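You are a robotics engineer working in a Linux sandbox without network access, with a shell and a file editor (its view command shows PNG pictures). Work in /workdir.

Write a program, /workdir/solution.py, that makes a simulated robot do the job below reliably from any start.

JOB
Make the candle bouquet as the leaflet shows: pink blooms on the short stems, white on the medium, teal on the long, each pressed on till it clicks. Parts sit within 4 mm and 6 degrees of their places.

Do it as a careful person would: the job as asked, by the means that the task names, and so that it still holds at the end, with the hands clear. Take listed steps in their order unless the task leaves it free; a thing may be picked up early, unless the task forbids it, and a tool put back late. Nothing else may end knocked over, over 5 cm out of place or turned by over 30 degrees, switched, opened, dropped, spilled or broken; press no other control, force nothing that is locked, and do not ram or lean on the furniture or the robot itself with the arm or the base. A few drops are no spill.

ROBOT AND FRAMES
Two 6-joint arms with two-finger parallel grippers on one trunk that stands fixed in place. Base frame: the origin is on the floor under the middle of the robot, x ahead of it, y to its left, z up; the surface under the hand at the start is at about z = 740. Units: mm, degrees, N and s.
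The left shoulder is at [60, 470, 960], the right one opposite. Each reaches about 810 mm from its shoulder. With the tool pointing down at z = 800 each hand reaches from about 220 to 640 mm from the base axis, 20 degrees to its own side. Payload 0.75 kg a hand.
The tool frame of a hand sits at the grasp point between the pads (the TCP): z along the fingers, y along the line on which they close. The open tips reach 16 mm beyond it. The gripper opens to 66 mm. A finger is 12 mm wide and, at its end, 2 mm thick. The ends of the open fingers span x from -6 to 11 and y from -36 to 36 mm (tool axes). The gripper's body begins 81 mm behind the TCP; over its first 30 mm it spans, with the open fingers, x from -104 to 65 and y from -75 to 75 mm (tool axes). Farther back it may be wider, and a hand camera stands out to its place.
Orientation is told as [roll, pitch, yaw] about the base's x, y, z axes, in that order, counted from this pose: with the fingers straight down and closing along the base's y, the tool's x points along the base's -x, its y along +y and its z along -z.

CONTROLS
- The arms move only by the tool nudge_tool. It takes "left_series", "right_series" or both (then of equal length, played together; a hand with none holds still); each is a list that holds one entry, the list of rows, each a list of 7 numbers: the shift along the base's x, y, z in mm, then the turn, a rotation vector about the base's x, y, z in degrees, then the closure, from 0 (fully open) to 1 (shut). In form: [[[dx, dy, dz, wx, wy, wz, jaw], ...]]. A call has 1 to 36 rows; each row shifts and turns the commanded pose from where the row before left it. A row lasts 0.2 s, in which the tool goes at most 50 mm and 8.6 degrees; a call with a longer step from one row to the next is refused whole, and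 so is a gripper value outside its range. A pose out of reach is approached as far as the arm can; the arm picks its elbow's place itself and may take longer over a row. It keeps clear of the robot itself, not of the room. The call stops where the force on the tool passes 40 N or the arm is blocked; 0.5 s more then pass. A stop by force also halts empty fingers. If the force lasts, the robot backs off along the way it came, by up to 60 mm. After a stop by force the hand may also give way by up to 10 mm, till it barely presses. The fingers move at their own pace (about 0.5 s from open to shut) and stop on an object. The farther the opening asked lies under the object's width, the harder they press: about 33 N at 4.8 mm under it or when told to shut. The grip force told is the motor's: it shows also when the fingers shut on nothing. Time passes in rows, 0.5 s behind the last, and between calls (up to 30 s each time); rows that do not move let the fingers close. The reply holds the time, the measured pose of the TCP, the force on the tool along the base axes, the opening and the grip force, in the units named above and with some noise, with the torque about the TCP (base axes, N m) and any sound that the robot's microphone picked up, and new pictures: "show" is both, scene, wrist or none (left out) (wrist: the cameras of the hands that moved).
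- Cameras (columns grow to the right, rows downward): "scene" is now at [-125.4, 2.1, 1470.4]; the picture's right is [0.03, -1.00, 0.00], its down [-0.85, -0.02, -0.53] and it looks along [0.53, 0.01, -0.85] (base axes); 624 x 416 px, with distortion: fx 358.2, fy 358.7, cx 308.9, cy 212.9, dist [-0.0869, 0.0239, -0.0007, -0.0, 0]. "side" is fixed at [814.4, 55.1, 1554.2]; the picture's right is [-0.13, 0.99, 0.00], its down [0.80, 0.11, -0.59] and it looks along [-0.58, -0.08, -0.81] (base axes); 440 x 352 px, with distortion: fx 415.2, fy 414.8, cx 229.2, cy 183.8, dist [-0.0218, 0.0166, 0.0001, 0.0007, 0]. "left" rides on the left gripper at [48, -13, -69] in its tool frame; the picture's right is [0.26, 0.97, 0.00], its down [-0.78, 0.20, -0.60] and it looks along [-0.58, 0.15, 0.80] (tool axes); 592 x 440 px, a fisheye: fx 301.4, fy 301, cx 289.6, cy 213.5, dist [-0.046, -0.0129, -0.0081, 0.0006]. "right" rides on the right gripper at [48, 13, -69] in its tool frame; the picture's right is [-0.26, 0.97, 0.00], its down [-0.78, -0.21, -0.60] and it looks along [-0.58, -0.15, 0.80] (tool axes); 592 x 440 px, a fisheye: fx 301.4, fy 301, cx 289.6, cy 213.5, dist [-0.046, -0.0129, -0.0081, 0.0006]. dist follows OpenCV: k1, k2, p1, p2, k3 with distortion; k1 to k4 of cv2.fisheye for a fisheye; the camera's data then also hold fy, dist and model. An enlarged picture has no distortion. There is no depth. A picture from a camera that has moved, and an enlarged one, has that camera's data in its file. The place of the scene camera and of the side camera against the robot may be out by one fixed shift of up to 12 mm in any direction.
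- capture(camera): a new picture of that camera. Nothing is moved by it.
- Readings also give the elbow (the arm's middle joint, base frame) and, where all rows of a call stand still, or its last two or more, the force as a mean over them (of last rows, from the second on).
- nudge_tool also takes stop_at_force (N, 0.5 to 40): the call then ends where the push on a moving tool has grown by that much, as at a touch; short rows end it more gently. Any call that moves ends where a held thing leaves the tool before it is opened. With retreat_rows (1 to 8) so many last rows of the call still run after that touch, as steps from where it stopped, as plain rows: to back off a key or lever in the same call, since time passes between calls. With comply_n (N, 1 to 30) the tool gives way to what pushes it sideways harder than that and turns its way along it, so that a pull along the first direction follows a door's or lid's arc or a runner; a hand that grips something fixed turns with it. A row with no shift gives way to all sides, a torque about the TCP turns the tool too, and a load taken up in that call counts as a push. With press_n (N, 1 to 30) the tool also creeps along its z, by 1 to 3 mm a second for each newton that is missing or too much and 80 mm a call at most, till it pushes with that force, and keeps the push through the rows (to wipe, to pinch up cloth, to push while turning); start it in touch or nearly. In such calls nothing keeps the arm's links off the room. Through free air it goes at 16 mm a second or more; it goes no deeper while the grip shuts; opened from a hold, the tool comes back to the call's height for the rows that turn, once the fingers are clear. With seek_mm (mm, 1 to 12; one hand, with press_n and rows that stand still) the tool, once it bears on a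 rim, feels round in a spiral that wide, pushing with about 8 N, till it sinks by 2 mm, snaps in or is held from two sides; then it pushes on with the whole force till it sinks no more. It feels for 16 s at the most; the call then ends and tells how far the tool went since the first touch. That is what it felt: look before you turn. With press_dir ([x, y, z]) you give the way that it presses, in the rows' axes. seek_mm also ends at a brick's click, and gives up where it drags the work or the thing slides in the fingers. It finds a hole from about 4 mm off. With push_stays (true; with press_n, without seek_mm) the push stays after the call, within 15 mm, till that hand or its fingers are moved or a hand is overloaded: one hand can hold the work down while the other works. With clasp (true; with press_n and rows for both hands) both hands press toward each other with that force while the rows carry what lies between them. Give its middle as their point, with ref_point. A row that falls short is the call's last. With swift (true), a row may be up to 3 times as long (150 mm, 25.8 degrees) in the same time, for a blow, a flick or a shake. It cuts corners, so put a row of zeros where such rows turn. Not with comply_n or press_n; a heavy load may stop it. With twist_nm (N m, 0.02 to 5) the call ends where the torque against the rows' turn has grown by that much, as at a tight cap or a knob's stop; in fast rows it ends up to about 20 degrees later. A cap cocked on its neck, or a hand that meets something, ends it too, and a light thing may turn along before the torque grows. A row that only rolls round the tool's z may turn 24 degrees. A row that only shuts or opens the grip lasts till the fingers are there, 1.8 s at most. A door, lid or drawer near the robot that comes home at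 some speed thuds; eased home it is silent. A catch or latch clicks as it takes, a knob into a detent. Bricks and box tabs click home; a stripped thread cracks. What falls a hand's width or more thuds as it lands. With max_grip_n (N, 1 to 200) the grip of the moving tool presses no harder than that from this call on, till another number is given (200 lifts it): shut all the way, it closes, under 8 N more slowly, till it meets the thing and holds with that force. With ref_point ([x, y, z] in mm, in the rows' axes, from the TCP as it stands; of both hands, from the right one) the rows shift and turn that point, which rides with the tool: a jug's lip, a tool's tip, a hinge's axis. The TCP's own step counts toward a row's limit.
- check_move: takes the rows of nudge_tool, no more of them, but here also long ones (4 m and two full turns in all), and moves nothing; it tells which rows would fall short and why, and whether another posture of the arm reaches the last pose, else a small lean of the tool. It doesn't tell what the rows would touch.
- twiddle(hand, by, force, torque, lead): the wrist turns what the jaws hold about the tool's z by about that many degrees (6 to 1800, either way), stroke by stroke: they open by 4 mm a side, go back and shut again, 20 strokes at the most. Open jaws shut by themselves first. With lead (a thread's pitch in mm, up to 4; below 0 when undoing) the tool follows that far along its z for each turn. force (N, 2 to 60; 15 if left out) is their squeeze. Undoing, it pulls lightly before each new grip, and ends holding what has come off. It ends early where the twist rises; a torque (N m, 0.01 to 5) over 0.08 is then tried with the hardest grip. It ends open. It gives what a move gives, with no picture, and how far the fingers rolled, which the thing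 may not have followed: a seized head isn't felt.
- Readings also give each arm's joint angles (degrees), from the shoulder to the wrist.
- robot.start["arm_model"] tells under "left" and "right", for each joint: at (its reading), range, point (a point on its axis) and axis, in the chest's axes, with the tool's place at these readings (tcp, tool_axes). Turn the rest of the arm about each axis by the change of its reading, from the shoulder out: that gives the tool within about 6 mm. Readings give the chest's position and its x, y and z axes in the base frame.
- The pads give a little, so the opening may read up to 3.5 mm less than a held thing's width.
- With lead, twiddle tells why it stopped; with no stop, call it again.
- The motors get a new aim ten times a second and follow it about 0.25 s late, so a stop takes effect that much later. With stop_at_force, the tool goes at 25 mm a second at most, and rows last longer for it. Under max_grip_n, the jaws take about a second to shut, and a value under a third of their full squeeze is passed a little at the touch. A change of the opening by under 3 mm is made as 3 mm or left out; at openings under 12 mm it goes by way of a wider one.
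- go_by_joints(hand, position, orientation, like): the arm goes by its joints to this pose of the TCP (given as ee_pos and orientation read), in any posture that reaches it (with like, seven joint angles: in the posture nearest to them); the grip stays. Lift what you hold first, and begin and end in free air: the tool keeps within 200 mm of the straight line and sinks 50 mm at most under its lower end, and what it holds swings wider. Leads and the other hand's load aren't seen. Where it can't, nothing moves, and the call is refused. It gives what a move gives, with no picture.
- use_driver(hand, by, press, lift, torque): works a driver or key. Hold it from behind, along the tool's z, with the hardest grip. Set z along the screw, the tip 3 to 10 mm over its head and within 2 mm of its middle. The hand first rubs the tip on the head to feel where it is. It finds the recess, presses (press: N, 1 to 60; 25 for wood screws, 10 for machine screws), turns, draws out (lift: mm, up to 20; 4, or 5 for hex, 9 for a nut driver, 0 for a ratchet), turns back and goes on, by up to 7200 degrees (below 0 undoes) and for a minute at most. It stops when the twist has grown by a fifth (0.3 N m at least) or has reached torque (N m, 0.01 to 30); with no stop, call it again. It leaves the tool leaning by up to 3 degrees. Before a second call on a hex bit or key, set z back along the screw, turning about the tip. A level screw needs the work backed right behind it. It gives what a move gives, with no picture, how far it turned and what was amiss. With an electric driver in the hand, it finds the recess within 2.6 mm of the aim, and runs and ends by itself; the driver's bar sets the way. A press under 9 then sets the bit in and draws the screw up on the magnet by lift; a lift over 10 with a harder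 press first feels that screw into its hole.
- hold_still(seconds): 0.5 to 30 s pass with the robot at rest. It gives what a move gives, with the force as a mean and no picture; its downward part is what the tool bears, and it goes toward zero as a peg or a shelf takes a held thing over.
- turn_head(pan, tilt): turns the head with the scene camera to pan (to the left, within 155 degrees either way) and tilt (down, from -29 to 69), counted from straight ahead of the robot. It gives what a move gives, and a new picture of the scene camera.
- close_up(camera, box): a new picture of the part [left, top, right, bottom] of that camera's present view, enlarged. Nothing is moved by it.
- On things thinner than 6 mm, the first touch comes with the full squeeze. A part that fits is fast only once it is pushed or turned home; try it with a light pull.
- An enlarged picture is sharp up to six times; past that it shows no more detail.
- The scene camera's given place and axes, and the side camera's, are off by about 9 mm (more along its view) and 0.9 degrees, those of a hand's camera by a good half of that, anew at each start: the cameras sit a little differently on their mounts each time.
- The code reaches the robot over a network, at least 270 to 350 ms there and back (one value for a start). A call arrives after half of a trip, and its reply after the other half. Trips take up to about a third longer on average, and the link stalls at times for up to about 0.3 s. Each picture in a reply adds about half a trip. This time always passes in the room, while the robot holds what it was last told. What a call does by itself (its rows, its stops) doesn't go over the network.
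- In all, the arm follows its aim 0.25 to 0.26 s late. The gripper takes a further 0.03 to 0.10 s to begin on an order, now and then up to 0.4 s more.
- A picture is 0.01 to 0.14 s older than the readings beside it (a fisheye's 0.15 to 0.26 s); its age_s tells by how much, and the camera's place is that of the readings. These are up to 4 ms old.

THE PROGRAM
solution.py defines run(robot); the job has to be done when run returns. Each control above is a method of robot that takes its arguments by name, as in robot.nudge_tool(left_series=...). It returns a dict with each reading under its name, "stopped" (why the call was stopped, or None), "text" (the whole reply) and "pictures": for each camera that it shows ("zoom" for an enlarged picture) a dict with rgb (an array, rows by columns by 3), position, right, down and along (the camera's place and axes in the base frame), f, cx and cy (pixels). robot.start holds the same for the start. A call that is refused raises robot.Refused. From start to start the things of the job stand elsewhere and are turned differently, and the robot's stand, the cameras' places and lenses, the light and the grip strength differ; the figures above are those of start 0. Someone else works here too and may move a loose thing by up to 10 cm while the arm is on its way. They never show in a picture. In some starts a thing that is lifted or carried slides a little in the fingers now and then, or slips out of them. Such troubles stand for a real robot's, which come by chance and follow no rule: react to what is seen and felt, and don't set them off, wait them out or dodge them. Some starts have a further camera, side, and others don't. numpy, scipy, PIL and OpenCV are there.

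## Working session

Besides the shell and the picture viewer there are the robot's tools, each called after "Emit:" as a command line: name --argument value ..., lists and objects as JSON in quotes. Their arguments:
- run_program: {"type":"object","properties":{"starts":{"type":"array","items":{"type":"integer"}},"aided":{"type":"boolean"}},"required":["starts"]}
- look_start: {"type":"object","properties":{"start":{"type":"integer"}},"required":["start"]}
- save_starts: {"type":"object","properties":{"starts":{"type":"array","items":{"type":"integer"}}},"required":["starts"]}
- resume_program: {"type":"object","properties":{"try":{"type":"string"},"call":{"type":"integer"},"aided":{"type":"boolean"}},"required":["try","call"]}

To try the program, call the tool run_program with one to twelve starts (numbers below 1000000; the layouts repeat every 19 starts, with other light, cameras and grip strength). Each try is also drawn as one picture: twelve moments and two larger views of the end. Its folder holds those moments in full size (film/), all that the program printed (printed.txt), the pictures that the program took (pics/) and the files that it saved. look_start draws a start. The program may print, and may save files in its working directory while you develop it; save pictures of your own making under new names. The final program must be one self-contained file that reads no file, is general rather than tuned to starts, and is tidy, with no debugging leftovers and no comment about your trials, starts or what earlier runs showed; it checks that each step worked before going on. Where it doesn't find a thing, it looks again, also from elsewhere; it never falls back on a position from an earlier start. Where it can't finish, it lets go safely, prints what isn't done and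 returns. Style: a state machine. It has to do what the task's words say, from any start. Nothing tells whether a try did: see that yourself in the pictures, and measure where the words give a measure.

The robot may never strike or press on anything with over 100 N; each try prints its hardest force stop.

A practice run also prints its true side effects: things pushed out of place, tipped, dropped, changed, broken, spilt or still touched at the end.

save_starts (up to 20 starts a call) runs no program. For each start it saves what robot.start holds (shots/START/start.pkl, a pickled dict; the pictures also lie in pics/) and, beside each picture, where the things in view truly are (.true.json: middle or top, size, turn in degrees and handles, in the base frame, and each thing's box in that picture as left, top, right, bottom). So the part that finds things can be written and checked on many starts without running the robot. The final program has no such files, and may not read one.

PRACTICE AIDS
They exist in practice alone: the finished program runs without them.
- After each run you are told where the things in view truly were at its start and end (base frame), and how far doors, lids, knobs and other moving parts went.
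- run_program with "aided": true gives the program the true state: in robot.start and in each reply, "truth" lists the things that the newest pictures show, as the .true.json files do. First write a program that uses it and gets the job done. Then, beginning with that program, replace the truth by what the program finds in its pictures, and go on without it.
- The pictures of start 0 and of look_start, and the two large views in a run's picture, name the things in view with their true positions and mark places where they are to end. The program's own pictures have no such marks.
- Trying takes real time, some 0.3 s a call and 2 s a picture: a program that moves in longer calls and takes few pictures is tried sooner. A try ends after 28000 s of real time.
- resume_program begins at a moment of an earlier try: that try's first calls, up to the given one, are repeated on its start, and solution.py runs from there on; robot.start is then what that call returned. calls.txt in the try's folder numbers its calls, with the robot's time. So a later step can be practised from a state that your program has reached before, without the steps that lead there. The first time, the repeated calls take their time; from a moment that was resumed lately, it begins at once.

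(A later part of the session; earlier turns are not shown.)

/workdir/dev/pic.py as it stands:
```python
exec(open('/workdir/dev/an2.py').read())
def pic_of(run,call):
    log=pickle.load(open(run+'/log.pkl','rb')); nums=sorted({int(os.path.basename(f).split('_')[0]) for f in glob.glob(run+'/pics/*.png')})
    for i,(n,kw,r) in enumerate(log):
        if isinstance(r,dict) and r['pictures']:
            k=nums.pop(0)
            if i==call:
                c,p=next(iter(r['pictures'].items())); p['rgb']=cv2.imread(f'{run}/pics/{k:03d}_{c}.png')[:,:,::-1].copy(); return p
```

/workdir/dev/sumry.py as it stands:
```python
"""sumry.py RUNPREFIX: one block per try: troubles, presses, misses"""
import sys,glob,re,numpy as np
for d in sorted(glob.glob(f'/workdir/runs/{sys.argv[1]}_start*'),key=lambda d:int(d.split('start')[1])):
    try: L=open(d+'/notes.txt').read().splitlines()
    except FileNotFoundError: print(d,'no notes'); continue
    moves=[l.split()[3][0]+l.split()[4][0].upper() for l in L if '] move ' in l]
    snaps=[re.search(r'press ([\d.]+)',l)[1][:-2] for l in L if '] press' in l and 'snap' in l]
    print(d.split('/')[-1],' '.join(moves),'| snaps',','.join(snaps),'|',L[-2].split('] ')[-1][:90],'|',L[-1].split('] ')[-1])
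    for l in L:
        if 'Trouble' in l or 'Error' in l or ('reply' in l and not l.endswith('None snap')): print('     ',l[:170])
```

Emit:
run_program --starts '[41,42,43,44,45,46,47,48,49,50,51,52]' --aided true

```text
start 41: the program ran to its end; ended at 823 s after 456 calls; force stops 0; side effects: none; picture: runs/029_start41/film.png
truly, at the start (base frame, mm): planter block middle [452.0, 28.0, 770.0], turned -105.0 degrees; short stem middle [310.0, 160.0, 792.0], turned -90.0 degrees; short stem middle [355.0, 160.0, 792.0], turned -90.0 degrees; medium stem middle [399.0, 160.0, 807.0], turned -90.0 degrees; medium stem middle [446.0, 161.0, 807.0], turned -90.0 degrees; long stem middle [492.0, 159.0, 822.0], turned -90.0 degrees; pink bloom candle middle [468.0, -281.0, 753.0], turned 62.0 degrees; pink bloom candle middle [376.0, -94.0, 753.0], turned -115.0 degrees; white bloom candle middle [370.0, -170.0, 753.0], turned 168.0 degrees; white bloom candle middle [263.0, -257.0, 753.0], turned 96.0 degrees; teal bloom candle middle [281.0, -114.0, 753.0], turned -128.0 degrees; bouquet leaflet middle [709.0, -76.0, 873.0], turned -71.0 degrees
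truly, at the end (base frame, mm): planter block middle [452.0, 28.0, 770.0], turned -105.0 degrees; short stem middle [426.0, 73.0, 807.0], turned -79.0 degrees; short stem middle [477.0, -16.0, 807.0], turned -96.0 degrees; medium stem middle [494.0, 54.0, 822.0], turned -97.0 degrees; medium stem middle [407.0, 1.0, 822.0], turned -110.0 degrees; long stem middle [452.0, 27.0, 837.0], turned -131.0 degrees; pink bloom candle middle [425.0, 74.0, 858.0], turned 128.0 degrees; pink bloom candle middle [476.0, -15.0, 858.0], turned -127.0 degrees; white bloom candle middle [492.0, 54.0, 888.0], turned -160.0 degrees; white bloom candle middle [407.0, 0.0, 888.0], turned 53.0 degrees; teal bloom candle middle [451.0, 24.0, 918.0], turned -93.0 degrees
The bouquet is finished.
cpu 74 calls 456 time 818.6

start 42: the program ran to its end; ended at 466 s after 261 calls; force stops 0; side effects: none; picture: runs/029_start42/film.png
truly, at the start (base frame, mm): planter block middle [401.0, 23.0, 770.0], turned -176.0 degrees; short stem middle [410.0, 110.0, 792.0], turned -90.0 degrees; short stem middle [455.0, 110.0, 792.0], turned -90.0 degrees; medium stem middle [499.0, 110.0, 807.0], turned -90.0 degrees; medium stem middle [546.0, 111.0, 807.0], turned -90.0 degrees; long stem middle [592.0, 109.0, 822.0], turned -90.0 degrees; pink bloom candle middle [340.0, -376.0, 753.0], turned 100.0 degrees; pink bloom candle middle [538.0, -159.0, 753.0], turned -121.0 degrees; white bloom candle middle [459.0, -225.0, 753.0], turned -50.0 degrees; white bloom candle middle [574.0, 25.0, 753.0], turned -61.0 degrees; teal bloom candle middle [348.0, -238.0, 753.0], turned -147.0 degrees
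truly, at the end (base frame, mm): planter block middle [401.0, 23.0, 770.0], turned -176.0 degrees; short stem middle [368.0, -16.0, 807.0], turned -96.0 degrees; short stem middle [491.0, 20.0, 745.0], turned -167.0 degrees; medium stem middle [499.0, 110.0, 807.0], turned -90.0 degrees; medium stem middle [546.0, 111.0, 807.0], turned -90.0 degrees; long stem middle [592.0, 109.0, 822.0], turned -90.0 degrees; pink bloom candle middle [340.0, -376.0, 753.0], turned 100.0 degrees; pink bloom candle middle [538.0, -159.0, 753.0], turned -121.0 degrees; white bloom candle middle [459.0, -225.0, 753.0], turned -50.0 degrees; white bloom candle middle [574.0, 25.0, 753.0], turned -61.0 degrees; teal bloom candle middle [348.0, -238.0, 753.0], turned -147.0 degrees
Trouble: the stem isn't seen standing on the bottom of its hole
Trouble: a part that is needed isn't seen anywhere
Trouble: a part that is needed isn't seen anywhere
Trouble: a part that is needed isn't seen anywhere
Trouble: a part that is needed isn't seen anywhere
Trouble: a part that is needed isn't seen anywhere
Trouble: a part that is needed isn't seen anywhere
Trouble: a part that is needed isn't seen anywhere
Trouble: a part that is needed isn't seen anywhere
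Not done: short stem, pink bloom, pink bloom, medium stem, medium stem, white bloom, white bloom, long stem, teal bloom
cpu 67 calls 261 time 465.5

start 43: the program ran to its end; ended at 790 s after 424 calls; force stops 0; side effects: none; picture: runs/029_start43/film.png
truly, at the start (base frame, mm): planter block middle [383.0, -50.0, 770.0], turned 127.0 degrees; short stem middle [260.0, 110.0, 792.0], turned -90.0 degrees; short stem middle [305.0, 110.0, 792.0], turned -90.0 degrees; medium stem middle [349.0, 110.0, 807.0], turned -90.0 degrees; medium stem middle [396.0, 111.0, 807.0], turned -90.0 degrees; long stem middle [442.0, 109.0, 822.0], turned -90.0 degrees; pink bloom candle middle [319.0, -175.0, 753.0], turned 176.0 degrees; pink bloom candle middle [409.0, -210.0, 753.0], turned -133.0 degrees; white bloom candle middle [311.0, -376.0, 753.0], turned -37.0 degrees; white bloom candle middle [329.0, -296.0, 753.0], turned 25.0 degrees; teal bloom candle middle [233.0, -346.0, 753.0], turned 71.0 degrees; bouquet leaflet middle [616.0, -95.0, 873.0], turned -96.0 degrees
truly, at the end (base frame, mm): planter block middle [383.0, -50.0, 770.0], turned 127.0 degrees; short stem middle [433.0, -58.0, 807.0], turned -175.0 degrees; short stem middle [333.0, -43.0, 807.0], turned -53.0 degrees; medium stem middle [377.0, -101.0, 822.0], turned -75.0 degrees; medium stem middle [389.0, 1.0, 822.0], turned -93.0 degrees; long stem middle [384.0, -49.0, 837.0], turned -119.0 degrees; pink bloom candle middle [334.0, -43.0, 858.0], turned 124.0 degrees; pink bloom candle middle [433.0, -59.0, 858.0], turned -117.0 degrees; white bloom candle middle [378.0, -101.0, 888.0], turned -49.0 degrees; white bloom candle middle [388.0, 3.0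, 888.0], turned 13.0 degrees; teal bloom candle middle [386.0, -48.0, 918.0], turned -2.0 degrees
The bouquet is finished.
cpu 79 calls 424 time 785.7

start 44: the program ran to its end; ended at 826 s after 459 calls; force stops 0; side effects: none; picture: runs/029_start44/film.png
truly, at the start (base frame, mm): planter block middle [360.0, -80.0, 770.0], turned -90.0 degrees; short stem middle [260.0, 110.0, 792.0], turned -90.0 degrees; short stem middle [305.0, 110.0, 792.0], turned -90.0 degrees; medium stem middle [349.0, 110.0, 807.0], turned -90.0 degrees; medium stem middle [396.0, 111.0, 807.0], turned -90.0 degrees; long stem middle [442.0, 109.0, 822.0], turned -90.0 degrees; pink bloom candle middle [269.0, -193.0, 753.0], turned 39.0 degrees; pink bloom candle middle [310.0, -293.0, 753.0], turned 16.0 degrees; white bloom candle middle [480.0, -72.0, 753.0], turned 104.0 degrees; white bloom candle middle [405.0, -374.0, 753.0], turned -26.0 degrees; teal bloom candle middle [388.0, 29.0, 753.0], turned -80.0 degrees; bouquet leaflet middle [665.0, -59.0, 873.0], turned -90.0 degrees
truly, at the end (base frame, mm): planter block middle [360.0, -81.0, 770.0], turned -90.0 degrees; short stem middle [395.0, -44.0, 807.0], turned -174.0 degrees; short stem middle [323.0, -117.0, 807.0], turned -108.0 degrees; medium stem middle [324.0, -46.0, 822.0], turned -77.0 degrees; medium stem middle [395.0, -118.0, 822.0], turned -76.0 degrees; long stem middle [360.0, -80.0, 837.0], turned -85.0 degrees; pink bloom candle middle [323.0, -119.0, 858.0], turned -36.0 degrees; pink bloom candle middle [395.0, -43.0, 858.0], turned 14.0 degrees; white bloom candle middle [396.0, -120.0, 888.0], turned 21.0 degrees; white bloom candle middle [324.0, -48.0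, 888.0], turned 71.0 degrees; teal bloom candle middle [361.0, -79.0, 918.0], turned -72.0 degrees
The bouquet is finished.
cpu 84 calls 459 time 822.6

start 45: the program ran to its end; ended at 803 s after 460 calls; force stops 0; side effects: none; picture: runs/029_start45/film.png
truly, at the start (base frame, mm): planter block middle [455.0, 58.0, 770.0], turned 6.0 degrees; short stem middle [360.0, 210.0, 792.0], turned -90.0 degrees; short stem middle [405.0, 210.0, 792.0], turned -90.0 degrees; medium stem middle [449.0, 210.0, 807.0], turned -90.0 degrees; medium stem middle [495.0, 211.0, 807.0], turned -90.0 degrees; long stem middle [542.0, 209.0, 822.0], turned -90.0 degrees; pink bloom candle middle [293.0, -184.0, 753.0], turned -55.0 degrees; pink bloom candle middle [509.0, -75.0, 753.0], turned 13.0 degrees; white bloom candle middle [434.0, -159.0, 753.0], turned 110.0 degrees; white bloom candle middle [355.0, -269.0, 753.0], turned 65.0 degrees; teal bloom candle middle [483.0, -267.0, 753.0], turned -134.0 degrees; bouquet leaflet middle [742.0, 29.0, 873.0], turned -86.0 degrees
truly, at the end (base frame, mm): planter block middle [455.0, 59.0, 770.0], turned 7.0 degrees; short stem middle [423.0, 19.0, 807.0], turned -95.0 degrees; short stem middle [485.0, 99.0, 807.0], turned 0.0 degrees; medium stem middle [415.0, 91.0, 822.0], turned -97.0 degrees; medium stem middle [494.0, 28.0, 822.0], turned -93.0 degrees; long stem middle [456.0, 58.0, 837.0], turned -97.0 degrees; pink bloom candle middle [484.0, 100.0, 858.0], turned -41.0 degrees; pink bloom candle middle [422.0, 18.0, 858.0], turned 50.0 degrees; white bloom candle middle [492.0, 27.0, 888.0], turned 155.0 degrees; white bloom candle middle [416.0, 92.0, 888.0], turned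 118.0 degrees; teal bloom candle middle [456.0, 56.0, 918.0], turned -71.0 degrees
The bouquet is finished.
cpu 67 calls 460 time 798.9

start 46: the program ran to its end; ended at 756 s after 422 calls; force stops 0; side effects: none; picture: runs/029_start46/film.png
truly, at the start (base frame, mm): planter block middle [422.0, 13.0, 770.0], turned 94.0 degrees; short stem middle [310.0, 260.0, 792.0], turned -90.0 degrees; short stem middle [355.0, 260.0, 792.0], turned -90.0 degrees; medium stem middle [399.0, 260.0, 807.0], turned -90.0 degrees; medium stem middle [446.0, 261.0, 807.0], turned -90.0 degrees; long stem middle [492.0, 259.0, 822.0], turned -90.0 degrees; pink bloom candle middle [313.0, 182.0, 753.0], turned -96.0 degrees; pink bloom candle middle [327.0, -132.0, 753.0], turned -139.0 degrees; white bloom candle middle [448.0, 149.0, 753.0], turned 145.0 degrees; white bloom candle middle [410.0, -223.0, 753.0], turned 92.0 degrees; teal bloom candle middle [288.0, 31.0, 753.0], turned 47.0 degrees; bouquet leaflet middle [700.0, 92.0, 873.0], turned -73.0 degrees
truly, at the end (base frame, mm): planter block middle [422.0, 13.0, 770.0], turned 94.0 degrees; short stem middle [388.0, -25.0, 807.0], turned -101.0 degrees; short stem middle [455.0, 52.0, 807.0], turned -94.0 degrees; medium stem middle [382.0, 47.0, 822.0], turned -110.0 degrees; medium stem middle [459.0, -21.0, 822.0], turned -99.0 degrees; long stem middle [422.0, 13.0, 837.0], turned -82.0 degrees; pink bloom candle middle [455.0, 54.0, 858.0], turned -162.0 degrees; pink bloom candle middle [387.0, -24.0, 858.0], turned -144.0 degrees; white bloom candle middle [381.0, 48.0, 888.0], turned 83.0 degrees; white bloom candle middle [458.0, -22.0, 888.0], turned 119.0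 degrees; teal bloom candle middle [423.0, 13.0, 918.0], turned 29.0 degrees; silicone plug middle [500.0, -613.0, 753.0], turned -90.0 degrees
The bouquet is finished.
cpu 67 calls 422 time 751.6

start 47: the program ran to its end; ended at 780 s after 438 calls; force stops 0; side effects: none; picture: runs/029_start47/film.png
truly, at the start (base frame, mm): planter block middle [403.0, -5.0, 770.0], turned -7.0 degrees; short stem middle [360.0, 160.0, 792.0], turned -90.0 degrees; short stem middle [405.0, 160.0, 792.0], turned -90.0 degrees; medium stem middle [449.0, 160.0, 807.0], turned -90.0 degrees; medium stem middle [495.0, 161.0, 807.0], turned -90.0 degrees; long stem middle [542.0, 159.0, 822.0], turned -90.0 degrees; pink bloom candle middle [325.0, -294.0, 753.0], turned -165.0 degrees; pink bloom candle middle [423.0, -210.0, 753.0], turned -55.0 degrees; white bloom candle middle [558.0, -89.0, 753.0], turned 80.0 degrees; white bloom candle middle [568.0, -181.0, 753.0], turned 89.0 degrees; teal bloom candle middle [435.0, -303.0, 753.0], turned 113.0 degrees
truly, at the end (base frame, mm): planter block middle [403.0, -5.0, 770.0], turned -7.0 degrees; short stem middle [363.0, -35.0, 807.0], turned -100.0 degrees; short stem middle [442.0, 27.0, 807.0], turned -85.0 degrees; medium stem middle [371.0, 35.0, 822.0], turned -100.0 degrees; medium stem middle [434.0, -44.0, 822.0], turned -111.0 degrees; long stem middle [402.0, -4.0, 837.0], turned -93.0 degrees; pink bloom candle middle [442.0, 28.0, 858.0], turned 179.0 degrees; pink bloom candle middle [363.0, -34.0, 858.0], turned 25.0 degrees; white bloom candle middle [370.0, 34.0, 888.0], turned 80.0 degrees; white bloom candle middle [432.0, -43.0, 888.0], turned 139.0 degrees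; teal bloom candle middle [400.0, -2.0, 918.0], turned 165.0 degrees
The bouquet is finished.
cpu 71 calls 438 time 776.0

start 48: the program ran to its end; ended at 770 s after 450 calls; force stops 0; side effects: none; picture: runs/029_start48/film.png
truly, at the start (base frame, mm): planter block middle [421.0, 66.0, 770.0], turned -9.0 degrees; short stem middle [260.0, 260.0, 792.0], turned -90.0 degrees; short stem middle [305.0, 260.0, 792.0], turned -90.0 degrees; medium stem middle [349.0, 260.0, 807.0], turned -90.0 degrees; medium stem middle [395.0, 261.0, 807.0], turned -90.0 degrees; long stem middle [442.0, 259.0, 822.0], turned -90.0 degrees; pink bloom candle middle [218.0, 154.0, 753.0], turned -109.0 degrees; pink bloom candle middle [264.0, 1.0, 753.0], turned 20.0 degrees; white bloom candle middle [373.0, -198.0, 753.0], turned 41.0 degrees; white bloom candle middle [263.0, -131.0, 753.0], turned -23.0 degrees; teal bloom candle middle [411.0, -80.0, 753.0], turned -136.0 degrees; bouquet leaflet middle [651.0, 136.0, 873.0], turned -82.0 degrees
truly, at the end (base frame, mm): planter block middle [421.0, 66.0, 770.0], turned -9.0 degrees; short stem middle [463.0, 97.0, 807.0], turned -81.0 degrees; short stem middle [380.0, 35.0, 807.0], turned -104.0 degrees; medium stem middle [390.0, 108.0, 822.0], turned -101.0 degrees; medium stem middle [452.0, 25.0, 822.0], turned -101.0 degrees; long stem middle [420.0, 66.0, 837.0], turned -92.0 degrees; pink bloom candle middle [463.0, 98.0, 858.0], turned -21.0 degrees; pink bloom candle middle [379.0, 34.0, 858.0], turned -24.0 degrees; white bloom candle middle [389.0, 108.0, 888.0], turned 111.0 degrees; white bloom candle middle [453.0, 26.0, 888.0], turned 30.0 degrees; teal bloom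 candle middle [418.0, 65.0, 918.0], turned -87.0 degrees; silicone plug middle [450.0, -613.0, 753.0], turned -90.0 degrees; silicone plug middle [522.0, -613.0, 753.0], turned -90.0 degrees; silicone plug middle [450.0, -685.0, 753.0], turned -90.0 degrees
Trouble: the white part isn't where it was seen
The bouquet is finished.
cpu 71 calls 450 time 766.8

start 49: the program ran to its end; ended at 842 s after 453 calls; force stops 0; side effects: none; picture: runs/029_start49/film.png
truly, at the start (base frame, mm): planter block middle [393.0, 165.0, 770.0], turned -87.0 degrees; short stem middle [310.0, 260.0, 792.0], turned -90.0 degrees; short stem middle [355.0, 260.0, 792.0], turned -90.0 degrees; medium stem middle [399.0, 260.0, 807.0], turned -90.0 degrees; medium stem middle [445.0, 261.0, 807.0], turned -90.0 degrees; long stem middle [492.0, 259.0, 822.0], turned -90.0 degrees; pink bloom candle middle [272.0, 119.0, 753.0], turned 57.0 degrees; pink bloom candle middle [465.0, -46.0, 753.0], turned -68.0 degrees; white bloom candle middle [296.0, 4.0, 753.0], turned 78.0 degrees; white bloom candle middle [351.0, -90.0, 753.0], turned -46.0 degrees; teal bloom candle middle [500.0, -220.0, 753.0], turned -62.0 degrees; bouquet leaflet middle [698.0, 136.0, 873.0], turned -85.0 degrees
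truly, at the end (base frame, mm): planter block middle [393.0, 165.0, 770.0], turned -88.0 degrees; short stem middle [427.0, 203.0, 807.0], turned 21.0 degrees; short stem middle [358.0, 127.0, 807.0], turned -101.0 degrees; medium stem middle [356.0, 199.0, 822.0], turned -99.0 degrees; medium stem middle [430.0, 129.0, 822.0], turned -100.0 degrees; long stem middle [392.0, 165.0, 837.0], turned -88.0 degrees; pink bloom candle middle [358.0, 125.0, 858.0], turned 31.0 degrees; pink bloom candle middle [427.0, 205.0, 858.0], turned -67.0 degrees; white bloom candle middle [430.0, 128.0, 888.0], turned 133.0 degrees; white bloom candle middle [358.0, 199.0, 888.0], turned 18.0 degrees; teal bloom candle middle [390.0, 166.0, 918.0], turned -53.0 degrees; silicone plug middle [500.0, -613.0, 753.0], turned -90.0 degrees
Trouble: the teal part isn't where it was seen
The bouquet is finished.
cpu 71 calls 453 time 838.1

start 50: the program ran to its end; ended at 968 s after 563 calls; force stops 0; side effects: none; picture: runs/029_start50/film.png
truly, at the start (base frame, mm): planter block middle [403.0, 30.0, 770.0], turned -88.0 degrees; short stem middle [310.0, 260.0, 792.0], turned -90.0 degrees; short stem middle [355.0, 260.0, 792.0], turned -90.0 degrees; medium stem middle [399.0, 260.0, 807.0], turned -90.0 degrees; medium stem middle [446.0, 261.0, 807.0], turned -90.0 degrees; long stem middle [492.0, 259.0, 822.0], turned -90.0 degrees; pink bloom candle middle [284.0, -44.0, 753.0], turned -3.0 degrees; pink bloom candle middle [396.0, -155.0, 753.0], turned -100.0 degrees; white bloom candle middle [388.0, 163.0, 753.0], turned -133.0 degrees; white bloom candle middle [315.0, -117.0, 753.0], turned 177.0 degrees; teal bloom candle middle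 [513.0, -110.0, 753.0], turned 156.0 degrees; bouquet leaflet middle [685.0, 130.0, 873.0], turned -85.0 degrees
truly, at the end (base frame, mm): planter block middle [400.0, 30.0, 770.0], turned -89.0 degrees; short stem middle [435.0, 66.0, 807.0], turned -112.0 degrees; short stem middle [365.0, -7.0, 807.0], turned -109.0 degrees; medium stem middle [363.0, 66.0, 822.0], turned -118.0 degrees; medium stem middle [437.0, -5.0, 822.0], turned -100.0 degrees; long stem middle [400.0, 32.0, 837.0], turned -83.0 degrees; pink bloom candle middle [434.0, 65.0, 858.0], turned -46.0 degrees; pink bloom candle middle [366.0, -8.0, 858.0], turned -77.0 degrees; white bloom candle middle [361.0, 66.0, 888.0], turned 157.0 degrees; white bloom candle middle [438.0, -3.0, 888.0], turned 165.0 degrees; teal bloom candle middle [399.0, 33.0, 918.0], turned 112.0 degrees; silicone plug middle [500.0, -613.0, 753.0], turned -90.0 degrees
Trouble: the teal part isn't where it was seen
Trouble: the teal part isn't seen ahead of the fingers
Trouble: the teal part isn't seen ahead of the fingers
Trouble: the teal part isn't seen ahead of the fingers
Trouble: the right arm has no free way
The bouquet is finished.
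cpu 83 calls 563 time 963.8

start 51: the program ran to its end; ended at 833 s after 441 calls; force stops 0; side effects: none; picture: runs/029_start51/film.png
truly, at the start (base frame, mm): planter block middle [495.0, -103.0, 770.0], turned 26.0 degrees; short stem middle [360.0, 110.0, 792.0], turned -90.0 degrees; short stem middle [405.0, 110.0, 792.0], turned -90.0 degrees; medium stem middle [449.0, 110.0, 807.0], turned -90.0 degrees; medium stem middle [496.0, 111.0, 807.0], turned -90.0 degrees; long stem middle [542.0, 109.0, 822.0], turned -90.0 degrees; pink bloom candle middle [356.0, -279.0, 753.0], turned -89.0 degrees; pink bloom candle middle [551.0, -267.0, 753.0], turned -165.0 degrees; white bloom candle middle [475.0, -273.0, 753.0], turned 68.0 degrees; white bloom candle middle [322.0, -387.0, 753.0], turned 128.0 degrees; teal bloom candle middle [451.0, -371.0, 753.0], turned 109.0 degrees
truly, at the end (base frame, mm): planter block middle [495.0, -103.0, 770.0], turned 27.0 degrees; short stem middle [544.0, -119.0, 807.0], turned -176.0 degrees; short stem middle [446.0, -88.0, 807.0], turned -83.0 degrees; medium stem middle [478.0, -151.0, 822.0], turned -41.0 degrees; medium stem middle [511.0, -53.0, 822.0], turned -81.0 degrees; long stem middle [493.0, -103.0, 837.0], turned -77.0 degrees; pink bloom candle middle [444.0, -89.0, 858.0], turned -75.0 degrees; pink bloom candle middle [545.0, -119.0, 858.0], turned -110.0 degrees; white bloom candle middle [511.0, -52.0, 888.0], turned 110.0 degrees; white bloom candle middle [476.0, -151.0, 888.0], turned 172.0 degrees; teal bloom candle middle [492.0, -103.0, 918.0], turned 175.0 degrees
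The bouquet is finished.
cpu 70 calls 441 time 827.9

start 52: the program ran to its end; ended at 781 s after 450 calls; force stops 0; side effects: none; picture: runs/029_start52/film.png
truly, at the start (base frame, mm): planter block middle [312.0, -85.0, 770.0], turned -46.0 degrees; short stem middle [310.0, 160.0, 792.0], turned -90.0 degrees; short stem middle [355.0, 160.0, 792.0], turned -90.0 degrees; medium stem middle [399.0, 160.0, 807.0], turned -90.0 degrees; medium stem middle [446.0, 161.0, 807.0], turned -90.0 degrees; long stem middle [492.0, 159.0, 822.0], turned -90.0 degrees; pink bloom candle middle [461.0, 62.0, 753.0], turned 13.0 degrees; pink bloom candle middle [446.0, -122.0, 753.0], turned 30.0 degrees; white bloom candle middle [618.0, -259.0, 753.0], turned -176.0 degrees; white bloom candle middle [296.0, -248.0, 753.0], turned -34.0 degrees; teal bloom candle middle [405.0, -219.0, 753.0], turned 54.0 degrees; bouquet leaflet middle [687.0, 17.0, 873.0], turned -80.0 degrees
truly, at the end (base frame, mm): planter block middle [312.0, -85.0, 770.0], turned -45.0 degrees; short stem middle [312.0, -136.0, 807.0], turned -105.0 degrees; short stem middle [313.0, -34.0, 807.0], turned -106.0 degrees; medium stem middle [362.0, -86.0, 822.0], turned -90.0 degrees; medium stem middle [261.0, -86.0, 822.0], turned -111.0 degrees; long stem middle [311.0, -86.0, 837.0], turned -116.0 degrees; pink bloom candle middle [314.0, -34.0, 858.0], turned -5.0 degrees; pink bloom candle middle [311.0, -138.0, 858.0], turned -26.0 degrees; white bloom candle middle [261.0, -87.0, 888.0], turned -135.0 degrees; white bloom candle middle [361.0, -87.0, 888.0], turned -82.0 degrees; teal bloom candle middle [310.0, -87.0, 918.0], turned 18.0 degrees
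The bouquet is finished.
cpu 82 calls 450 time 777.4
```

```bash
cd /workdir; python3 dev/sumry.py 029; awk '/== FETCH/{n++} n==2' runs/029_start42/notes.txt | head -90
```

```text
029_start41 sR sL pR pL mL mL wR wR lL tL | snaps 16,16,13,16,19 | The bouquet is finished. | cpu 74 calls 456 time 818.6
029_start42 sL sL | snaps  | Not done: short stem, pink bloom, pink bloom, medium stem, medium stem, white bloom, white | cpu 67 calls 261 time 465.5
      [104 206s] Trouble: the stem isn't seen standing on the bottom of its hole
      [126 249s] Trouble: a part that is needed isn't seen anywhere
      [145 280s] Trouble: a part that is needed isn't seen anywhere
      [164 310s] Trouble: a part that is needed isn't seen anywhere
      [183 340s] Trouble: a part that is needed isn't seen anywhere
      [202 372s] Trouble: a part that is needed isn't seen anywhere
      [221 401s] Trouble: a part that is needed isn't seen anywhere
      [240 432s] Trouble: a part that is needed isn't seen anywhere
      [259 462s] Trouble: a part that is needed isn't seen anywhere
029_start43 sR sR pR pR mR mL wR wR lL tR | snaps 13,16,19,19,16 | The bouquet is finished. | cpu 79 calls 424 time 785.7
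029_start44 sR sR pR pR mR mR wR wR lL tL | snaps 19,16,19,16,16 | The bouquet is finished. | cpu 84 calls 459 time 822.6
029_start45 sL sL pL pR mL mL wR wR lL tR | snaps 16,16,16,16,16 | The bouquet is finished. | cpu 67 calls 460 time 798.9
029_start46 sL sL pL pL mL mL wR wL lL tR | snaps 19,16,16,16,16 | The bouquet is finished. | cpu 67 calls 422 time 751.6
029_start47 sL sL pR pR mL mL wR wR lL tR | snaps 19,16,19,16,19 | The bouquet is finished. | cpu 71 calls 438 time 776.0
029_start48 sL sL pR pL mL mL wR wR wL lL tR | snaps 16,16,16,19,16 | The bouquet is finished. | cpu 71 calls 450 time 766.8
      [279 495s] Trouble: the white part isn't where it was seen
029_start49 sL sL pL pR mL mL wL wL lL tR tR | snaps 13,19,16,19,16 | The bouquet is finished. | cpu 71 calls 453 time 838.1
      [405 755s] Trouble: the teal part isn't where it was seen
029_start50 sL sL pR pR mL mL wL wL lL tR tR tR tR tR tR | snaps 16,13,16,16,19 | The bouquet is finished. | cpu 83 calls 563 time 963.8
      [417 720s] Trouble: the teal part isn't where it was seen
      [435 748s] Trouble: the teal part isn't seen ahead of the fingers
      [456 781s] Trouble: the teal part isn't seen ahead of the fingers
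      [476 814s] Trouble: the teal part isn't seen ahead of the fingers
      [497 852s] Trouble: the right arm has no free way
029_start51 sR sR pR pR mR mL wR wR lL tR | snaps 16,19,16,13,16 | The bouquet is finished. | cpu 70 calls 441 time 827.9
029_start52 sL sL pR pR mL mL wR wR lL tR | snaps 16,16,19,19,16 | The bouquet is finished. | cpu 82 calls 450 time 777.4
[62 130s] == FETCH
[65 143s] rack shift [20. -2.  5.] 2.55
[65 143s] stem [ 4.2  -7.12 -1.9  -0.81 -1.67  0.  ] 99 0.94 [1.56 2.57 0.7  1.43 0.87 1.  ]
[65 143s] station 0 seen [471.87 111.55 746.15] planned [451.1 119.  745. ] miss [21.65 -8.42  6.55 -0.56 -2.27  0.15] trim [-2.96  6.54  0.92]
[67 146s] stem [-4.    6.02  3.68  1.23  1.26  0.  ] 99 0.94 [0.43 0.97 0.26 0.61 0.27 1.  ]
[67 146s] station 1 seen [469.13 113.63 752.14] planned [451.1 119.  745. ] miss [  5.45 -21.05 -43.16   1.03   1.2    0.04] trim [-3.63  4.99  1.41]
[70 151s] stem [ 0.99  0.35  0.65  0.65 -0.11  0.  ] 105 0.99 [0.48 0.96 0.11 0.64 0.32 1.  ]
[70 151s] station 2 seen [467.99 112.39 752.4 ] planned [451.1 119.  745. ] miss [  8.89 -26.41 -13.3    0.67   0.04   0.01] trim [-3.37  4.4   1.26]
[73 155s] stem [-1.4   1.06 -0.51  0.35  0.3  -0.  ] 99 0.96 [0.47 0.95 0.06 0.65 0.32 1.  ]
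[73 155s] station 2 seen [464.56 111.45 753.23] planned [451.1 119.  745. ] miss [-3.74 -0.65  0.93  0.34  0.18  0.15] trim [-3.52  3.98  1.37]
[75 157s] stem [-0.12 -0.2  -0.22 -0.26 -0.2  -0.  ] 95 0.92 [0.56 1.01 0.05 0.69 0.39 1.  ]
[75 157s] station 2 seen [464.24 111.51 753.01] planned [451.1 119.  745. ] miss [-0.36 -0.09  1.61 -0.48 -0.22 -0.15] trim [-3.43  4.28  1.3 ]
[76 160s] width 5.4
[78 164s] == PLANT
[82 176s] planter [-0.16  0.1  -0.   -0.02 -0.02  0.02] 205 0.99
[83 176s] planter [-0.8  -2.38  2.43 -0.66  0.13  0.76] 184 0.97
[83 176s] stem [ 1.17  1.4  -0.23  0.43 -5.35 -0.02] 50 0.37 [0.21 0.93 0.65 3.8  0.63 1.  ]
[83 176s] stem [-0.64 -2.11 -0.89 -0.66  2.23  0.  ] 56 0.41 [0.16 4.29 2.36 3.78 0.64 1.  ]
[83 176s] stem [ 3.99 -0.13 -4.47 -1.54  0.08  0.  ] 28 0.21 [1.89 0.44 2.15 2.08 3.06 1.  ]
[83 176s] stem [-0.13 -0.08 -0.76 -4.04 -0.63 -0.12] 31 0.24 [3.94 0.71 4.5  1.   3.86 0.99]
[83 176s] stem [ 1.39  0.3  -4.32  1.2   1.5  -0.01] 21 0.15 [2.17 0.49 2.44 2.46 3.59 1.  ]
[83 176s] stem [-0.82  0.78  1.25 -0.09  0.36  0.  ] 12 0.09 [0.23 5.22 2.79 3.87 2.9  1.  ]
[83 176s] stem [-1.37  1.11 -1.11 -1.5  -0.01  0.04] 19 0.14 [4.   0.77 4.61 2.02 3.92 1.  ]
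[83 176s] drift [ -4.23  32.97 -13.19] share 0.37 trim [-2.72 -1.02  1.07]
[83 176s]    stem error [  1.08  33.56 -19.01] tilt 12.87 14
[83 176s] miss 28.0 [ 2.19 36.05 33.17] 12.87
[85 182s] planter [-0.04 -0.09 -0.07 -0.01  0.02 -0.01] 204 0.98
[86 182s] planter [-0.05  0.05 -0.04  0.02  0.03  0.02] 186 0.98
[86 182s] stem [-0.03 -2.42 -1.26  0.04 -1.54 -0.  ] 64 0.47 [0.09 2.09 1.69 1.47 0.25 1.  ]
[86 182s] drift [ -5.83  27.51 -16.54] share 0.47 trim [-2.43 -2.53  0.95]
[86 182s]    stem error [  0.09  25.23 -19.88] tilt 3.89 4
[86 182s] miss 7.0 [-0.48 -4.35 16.22] 3.89
[90 187s] planter [ 0.03  0.04 -0.01 -0.03 -0.   -0.01] 204 0.98
[91 187s] planter [ 0.    0.01 -0.02  0.01 -0.01 -0.02] 181 0.96
[91 187s] stem [ 0.18 -1.21  0.04  0.07  0.29 -0.  ] 68 0.5 [0.09 2.01 1.72 1.46 0.21 1.  ]
[91 187s] drift [ -5.36  26.23 -16.51] share 0.5 trim [-2.55 -2.26  1.01]
[91 187s]    stem error [  0.59  23.2  -19.7 ] tilt 0.4 0
[91 187s] miss 7.0 [ 0.56 -1.94  2.3 ] 0.4
[93 190s] planter [ 0.02 -0.01  0.01  0.01 -0.01  0.02] 202 0.97
[94 190s] planter [ 0.03 -0.01  0.06 -0.02 -0.    0.  ] 186 0.98
[94 190s] stem [ 0.02 -0.81  0.29  0.08  0.01 -0.  ] 68 0.5 [0.09 2.   1.73 1.47 0.2  1.  ]
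[94 190s] drift [ -5.33  25.34 -16.21] share 0.5 trim [-2.62 -2.27  1.05]
[94 190s]    stem error [  0.11  22.71 -19.5 ] tilt 0.03 0
[94 190s] miss 7.0 [ 0.42 -0.42 -0.5 ] 0.03
[95 193s] sink -10.0 [-0.38 -0.05  1.  ] [ 1.1 -0.8  3.1]
[96 193s] planter [-0.16 -0.07  0.08  0.04  0.01  0.  ] 204 0.98
[97 193s] planter [-0.08 -0.02 -0.02 -0.   -0.02  0.01] 180 0.95
[97 193s] stem [-0.45 -0.8   0.   -0.09  0.16 -0.  ] 42 0.5 [0.17 2.06 0.5  1.99 0.32 1.  ]
[98 197s] sink -34.0 [ 5.97 -0.45 12.52] [ 0.3  0.7 13. ]
[99 200s] sink -34.0 [3.88 0.67 0.7 ] [-0.4  2.  10.5]
[103 206s] planter [ 0.11  0.1  -0.03 -0.03  0.01 -0.02] 201 0.97
[104 206s] planter [ 0.05 -0.01  0.01  0.02  0.   -0.01] 187 0.99
[104 206s] stem [0. 0. 0. 0. 0. 0.] 0 0.0 [2.68 2.68 2.   1.5  1.5  1.  ]
[104 206s] standing None
[104 206s] Trouble: the stem isn't seen standing on the bottom of its hole
[104 206s] == RECOVER
[106 209s] == SURVEY
[109 219s] planter [ 0.01 -0.   -0.23 -0.05 -0.03 -0.  ] 208 1.0
[111 219s] survey planter [397.98  33.49] 3.5 rack [405.8 119. ] 0 leaflet (array([660.,   5.]), -9) [('p', 332, -364), ('w', 452, -214), ('p', 532, -150), ('w', 570, 34), ('t', 342, -226)]
[112 219s]    errors [('pl', [-3, 10]), ('lo', [-5, 10]), ('pi', [-8, 12]), ('wh', [-7, 11]), ('pi', [-6, 9]), ('wh', [-4, 9]), ('te', [-6, 12])]
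[115 219s] == PLAN
[115 219s] == SEARCH
[126 249s] Trouble: a part that is needed isn't seen anywhere
[126 249s] == RECOVER
[128 252s] == SURVEY
[129 252s] planter [-0.04 -0.   -0.17 -0.06 -0.02 -0.01] 208 1.0
[131 252s] survey planter [397.93  33.49] 3.5 rack [405.8 119. ] 0 leaflet (array([660.,   5.]), -9) [('p', 332, -364), ('w', 452, -214), ('p', 532, -150), ('w', 570, 34), ('t', 342, -226)]
[132 252s]    errors [('pl', [-3, 10]), ('lo', [-5, 10]), ('pi', [-8, 12]), ('wh', [-7, 11]), ('pi', [-6, 9]), ('wh', [-4, 9]), ('te', [-6, 12])]
[135 252s] == PLAN
[135 252s] == SEARCH
[145 280s] Trouble: a part that is needed isn't seen anywhere
[145 280s] == RECOVER
[147 284s] == SURVEY
[148 284s] planter [ 0.01 -0.   -0.19 -0.05 -0.02 -0.  ] 208 1.0
[150 284s] survey planter [397.94  33.49] 3.5 rack [405.8 119. ] 0 leaflet (array([660.,   5.]), -9) [('p', 332, -364), ('p', 532, -150), ('w', 452, -214), ('t', 342, -226), ('w', 570, 34)]
[151 284s]    errors [('pl', [-3, 10]), ('lo', [-5, 10]), ('pi', [-8, 12]), ('pi', [-6, 9]), ('wh', [-7, 11]), ('te', [-6, 12]), ('wh', [-4, 9])]
[154 284s] == PLAN
[154 284s] == SEARCH
[164 310s] Trouble: a part that is needed isn't seen anywhere
[164 310s] == RECOVER
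[166 313s] == SURVEY
[167 313s] planter [ 0.01  0.   -0.19 -0.06 -0.02  0.  ] 208 1.0
[169 313s] survey planter [397.95  33.49] 3.5 rack [405.8 119. ] 0 leaflet (array([660.,   5.]), -9) [('p', 332, -364), ('w', 452, -214), ('p', 532, -150), ('t', 342, -226), ('w', 570, 34)]
[170 313s]    errors [('pl', [-3, 10]), ('lo', [-5, 10]), ('pi', [-8, 12]), ('wh', [-7, 11]), ('pi', [-6, 9]), ('te', [-6, 12]), ('wh', [-4, 9])]
[173 313s] == PLAN
[173 313s] == SEARCH
[183 340s] Trouble: a part that is needed isn't seen anywhere
[183 340s] == RECOVER
[185 344s] == SURVEY
[186 344s] planter [ 0.02 -0.   -0.22 -0.06 -0.03  0.  ] 208 1.0
```

```bash
cd /workdir && cat dev/show.py && ls runs/029_start42/pics | sed -n 28,60p && python3 dev/show.py 029_start42 3 1.0 82 83 85 86 93 94; python3 dev/slides.py 029 | head -40
```

```text
"""show.py RUN cols scale call...: montage of the pictures of these calls"""
exec(open('/workdir/dev/pic.py').read())
run,cols,scale=sys.argv[1],int(sys.argv[2]),float(sys.argv[3]); fs=[]
if os.path.exists('/tmp/m.png'): os.remove('/tmp/m.png')
for c in sys.argv[4:]:
    c=int(c)
    while pic_of(run,c) is None: c-=1
    f=f'/tmp/c{c}.png'; cv2.imwrite(f,(255*(pic_of(run,int(c))['rgb'][:,:,::-1]/255.)**.8).astype(np.uint8)); fs.append(f)
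montage(fs,'/tmp/m.png',cols,scale)
023_right.png
024_zoom.json
024_zoom.png
027_zoom.json
027_zoom.png
028_zoom.json
028_zoom.png
029_zoom.json
029_zoom.png
030_scene.json
030_scene.png
033_left.json
033_left.png
035_zoom.json
035_zoom.png
039_zoom.json
039_zoom.png
041_zoom.json
041_zoom.png
044_zoom.json
044_zoom.png
052_zoom.json
052_zoom.png
053_zoom.json
053_zoom.png
056_zoom.json
056_zoom.png
057_zoom.json
057_zoom.png
060_zoom.json
060_zoom.png
061_zoom.json
061_zoom.png
029_start41
029_start42
   call 80 left short stem jump [ -6.5  -6.2 -12.2] moved 58 tilt 1->14 width 5.4->5.4
   call 99 left short stem jump [ -3.6  -1.4 -11.3] moved 12 tilt 3->1 width 5.4->3.2
029_start43
029_start44
   call 79 right short stem jump [15.6  1.6 -5.6] moved 216 tilt 0->7 width 5.5->5.2
   call 119 right pink bloom c jump [-12.8   1.    1. ] moved 257 tilt 1->4 width 43.8->43.8
   call 159 right pink bloom c jump [-0.4 10.8 -5.1] moved 153 tilt 2->2 width 43.8->43.8
   call 306 right white bloom  jump [-14.1  -4.6   4.5] moved 340 tilt 2->4 width 43.8->43.8
   call 347 right white bloom  jump [ 3.7  9.9 -5.5] moved 146 tilt 1->2 width 44.1->44.1
029_start45
029_start46
029_start47
   call 153 right pink bloom c jump [-0.1  6.4 -7.3] moved 210 tilt 1->3 width 43.7->43.7
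029_start48
029_start49
   call 38 left short stem jump [-3.1  3.8  0.7] moved 37 tilt 1->33 width 5.8->5.8
   call 159 right pink bloom c jump [ 2.3  6.9 -3. ] moved 118 tilt 0->1 width 43.9->43.9
   call 429 right teal bloom c jump [-19.   10.9   3.8] moved 416 tilt 1->5 width 43.7->43.7
029_start50
   call 341 left white bloom  jump [-6.  -3.6 -6. ] moved 141 tilt 1->3 width 44.1->43.8
   call 505 right teal bloom c jump [-3.4  4.2 -8.1] moved 251 tilt 46->44 width 43.5->43.5
029_start51
   call 201 right medium stem jump [1.9 9.3 4. ] moved 252 tilt 1->8 width 4.6->4.6
   call 329 right white bloom  jump [ 8.8 -7.6  1.6] moved 328 tilt 1->4 width 44.3->44.0
   call 415 right teal bloom c jump [10.6 -1.6  1.5] moved 305 tilt 1->5 width 43.7->43.7
029_start52
   call 305 right white bloom  jump [-2.7 -0.2 -3.6] moved 3 tilt 1->2 width 43.7->42.1Traceback (most recent call last):
  File "/workdir/dev/show.py", line 7, in <module>
    while pic_of(run,c) is None: c-=1
          ~~~~~~^^^^^^^
  File "<string>", line 3, in pic_of
FileNotFoundError: [Errno 2] No such file or directory: '029_start42/log.pkl'
```

```bash
cd /workdir && python3 dev/show.py runs/029_start42 2 0.8 82 83 85 86 93 94; cat dev/slides.py; cat dev/replay.py
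```

```text
"""slides.py RUNPREFIX: true place of the held part in the tool frame during each hold; prints jumps"""
import sys,glob,pickle,numpy as np
from scipy.spatial.transform import Rotation
np.set_printoptions(precision=1,suppress=True)
for d in sorted(glob.glob(f'/workdir/runs/{sys.argv[1]}_start*'),key=lambda d:int(d.split('start')[-1])):
    try: L=pickle.load(open(d+'/log.pkl','rb'))
    except Exception: continue
    out=[]
    for h in ('left','right'):
        prev=None
        for i,(n,kw,r) in enumerate(L):
            if isinstance(r,str) or h+'_ee_pos' not in r or not r.get('truth'): continue
            if r[h+'_gripper_force']<5: prev=None; continue
            R=Rotation.from_euler('xyz',r[h+'_orientation'],degrees=True).as_matrix()@np.diag([-1,1,-1.]); p=np.array(r[h+'_ee_pos'])
            word='bloom' if r[h+'_grip_width']>20 else 'stem'
            c=[(R.T@(np.array(t['centre'])-p),t) for t in r['truth'] if word in t['name']]
            if not c: continue
            v,t=min(c,key=lambda x:np.linalg.norm(x[0]))
            if np.linalg.norm(v)>60: continue
            if prev is not None:
                moved=np.linalg.norm(p-prev[1]); j=np.linalg.norm(v-prev[0])
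                if j>3+0.025*moved or abs(r[h+'_grip_width']-prev[2])>0.9: out.append(f"   call {i} {h} {t['name'][:12]} jump {v-prev[0]} moved {moved:.0f} tilt {prev[3]}->{t['tilt']} width {prev[2]}->{r[h+'_grip_width']}")
            prev=(v,p,r[h+'_grip_width'],t['tilt'])
    print(d.split('/')[-1]); 
    for o in out: print(o)
"""replay.py RUNDIR [own]: reruns the program on recorded replies, drawing the fits into /tmp/sk"""
import sys, os, shutil
exec(open('/workdir/dev/an2.py').read())
d = sys.argv[1]
if len(sys.argv) > 2 and sys.argv[2] == 'own': exec(compile(open(d + '/solution.py').read(), 'solution', 'exec'))
else: exec(compile(open('/workdir/dev/dbg.py').read(), 'dbg', 'exec'))
SKETCH_DIR = '/tmp/sk'; shutil.rmtree(SKETCH_DIR, ignore_errors=True); os.makedirs(SKETCH_DIR)
class End(BaseException): pass
class Fake:
    class Refused(Exception): pass
    def __init__(self):
        self.log = pickle.load(open(d + '/log.pkl', 'rb')); self.i = 0; self.nums = sorted({int(os.path.basename(f).split('_')[0]) for f in glob.glob(d + '/pics/*.png')}); self.start = self.reply('start')
    def reply(self, name):
        if name != 'nudge_tool':
            while self.i < len(self.log) and (self.log[self.i][0] == 'nudge_tool' or (self.log[self.i][0] != name and self.log[self.i][1] == dict(camera='scene'))): self.reply(self.log[self.i][0])
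        elif self.i < len(self.log) and self.log[self.i][0] != name:
            self.extra += 1
            if self.extra > 40: raise End(f'{self.i} {name}')
            return dict(self.last, heard='')
        if self.i >= len(self.log) or self.log[self.i][0] != name: raise End(f'{self.i} {name}')
        self.extra = 0; Tap.calls = self.i
        if name == 'nudge_tool' and isinstance(self.log[self.i][2], dict): self.last = self.log[self.i][2]
        r = self.log[self.i][2]
        if isinstance(r, str): self.i += 1; raise self.Refused(r)
        n = self.nums.pop(0) if r['pictures'] else 0
        for c, p in r['pictures'].items(): p['rgb'] = cv2.imread(f'{d}/pics/{n:03d}_{c}.png')[:, :, ::-1].copy()
        self.i += 1; return r
    def __getattr__(self, name):
        def call(**kw):
            if name == 'nudge_tool':
                r = self.reply(name)
                j = self.i
                while j < len(self.log) and self.log[j][0] == 'nudge_tool': j += 1
                return r
            r = self.reply(name)
            for h in JOB[0].hands.values(): Arm.read(h, dict(self.last, heard=''))
            return r
        return call
JOB = []
_init = Job.__init__
def _job_init(self, robot): JOB.append(self); _init(self, robot)
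Job.__init__ = _job_init
try: run(Fake())
except End as e: print('diverged at', e)
```

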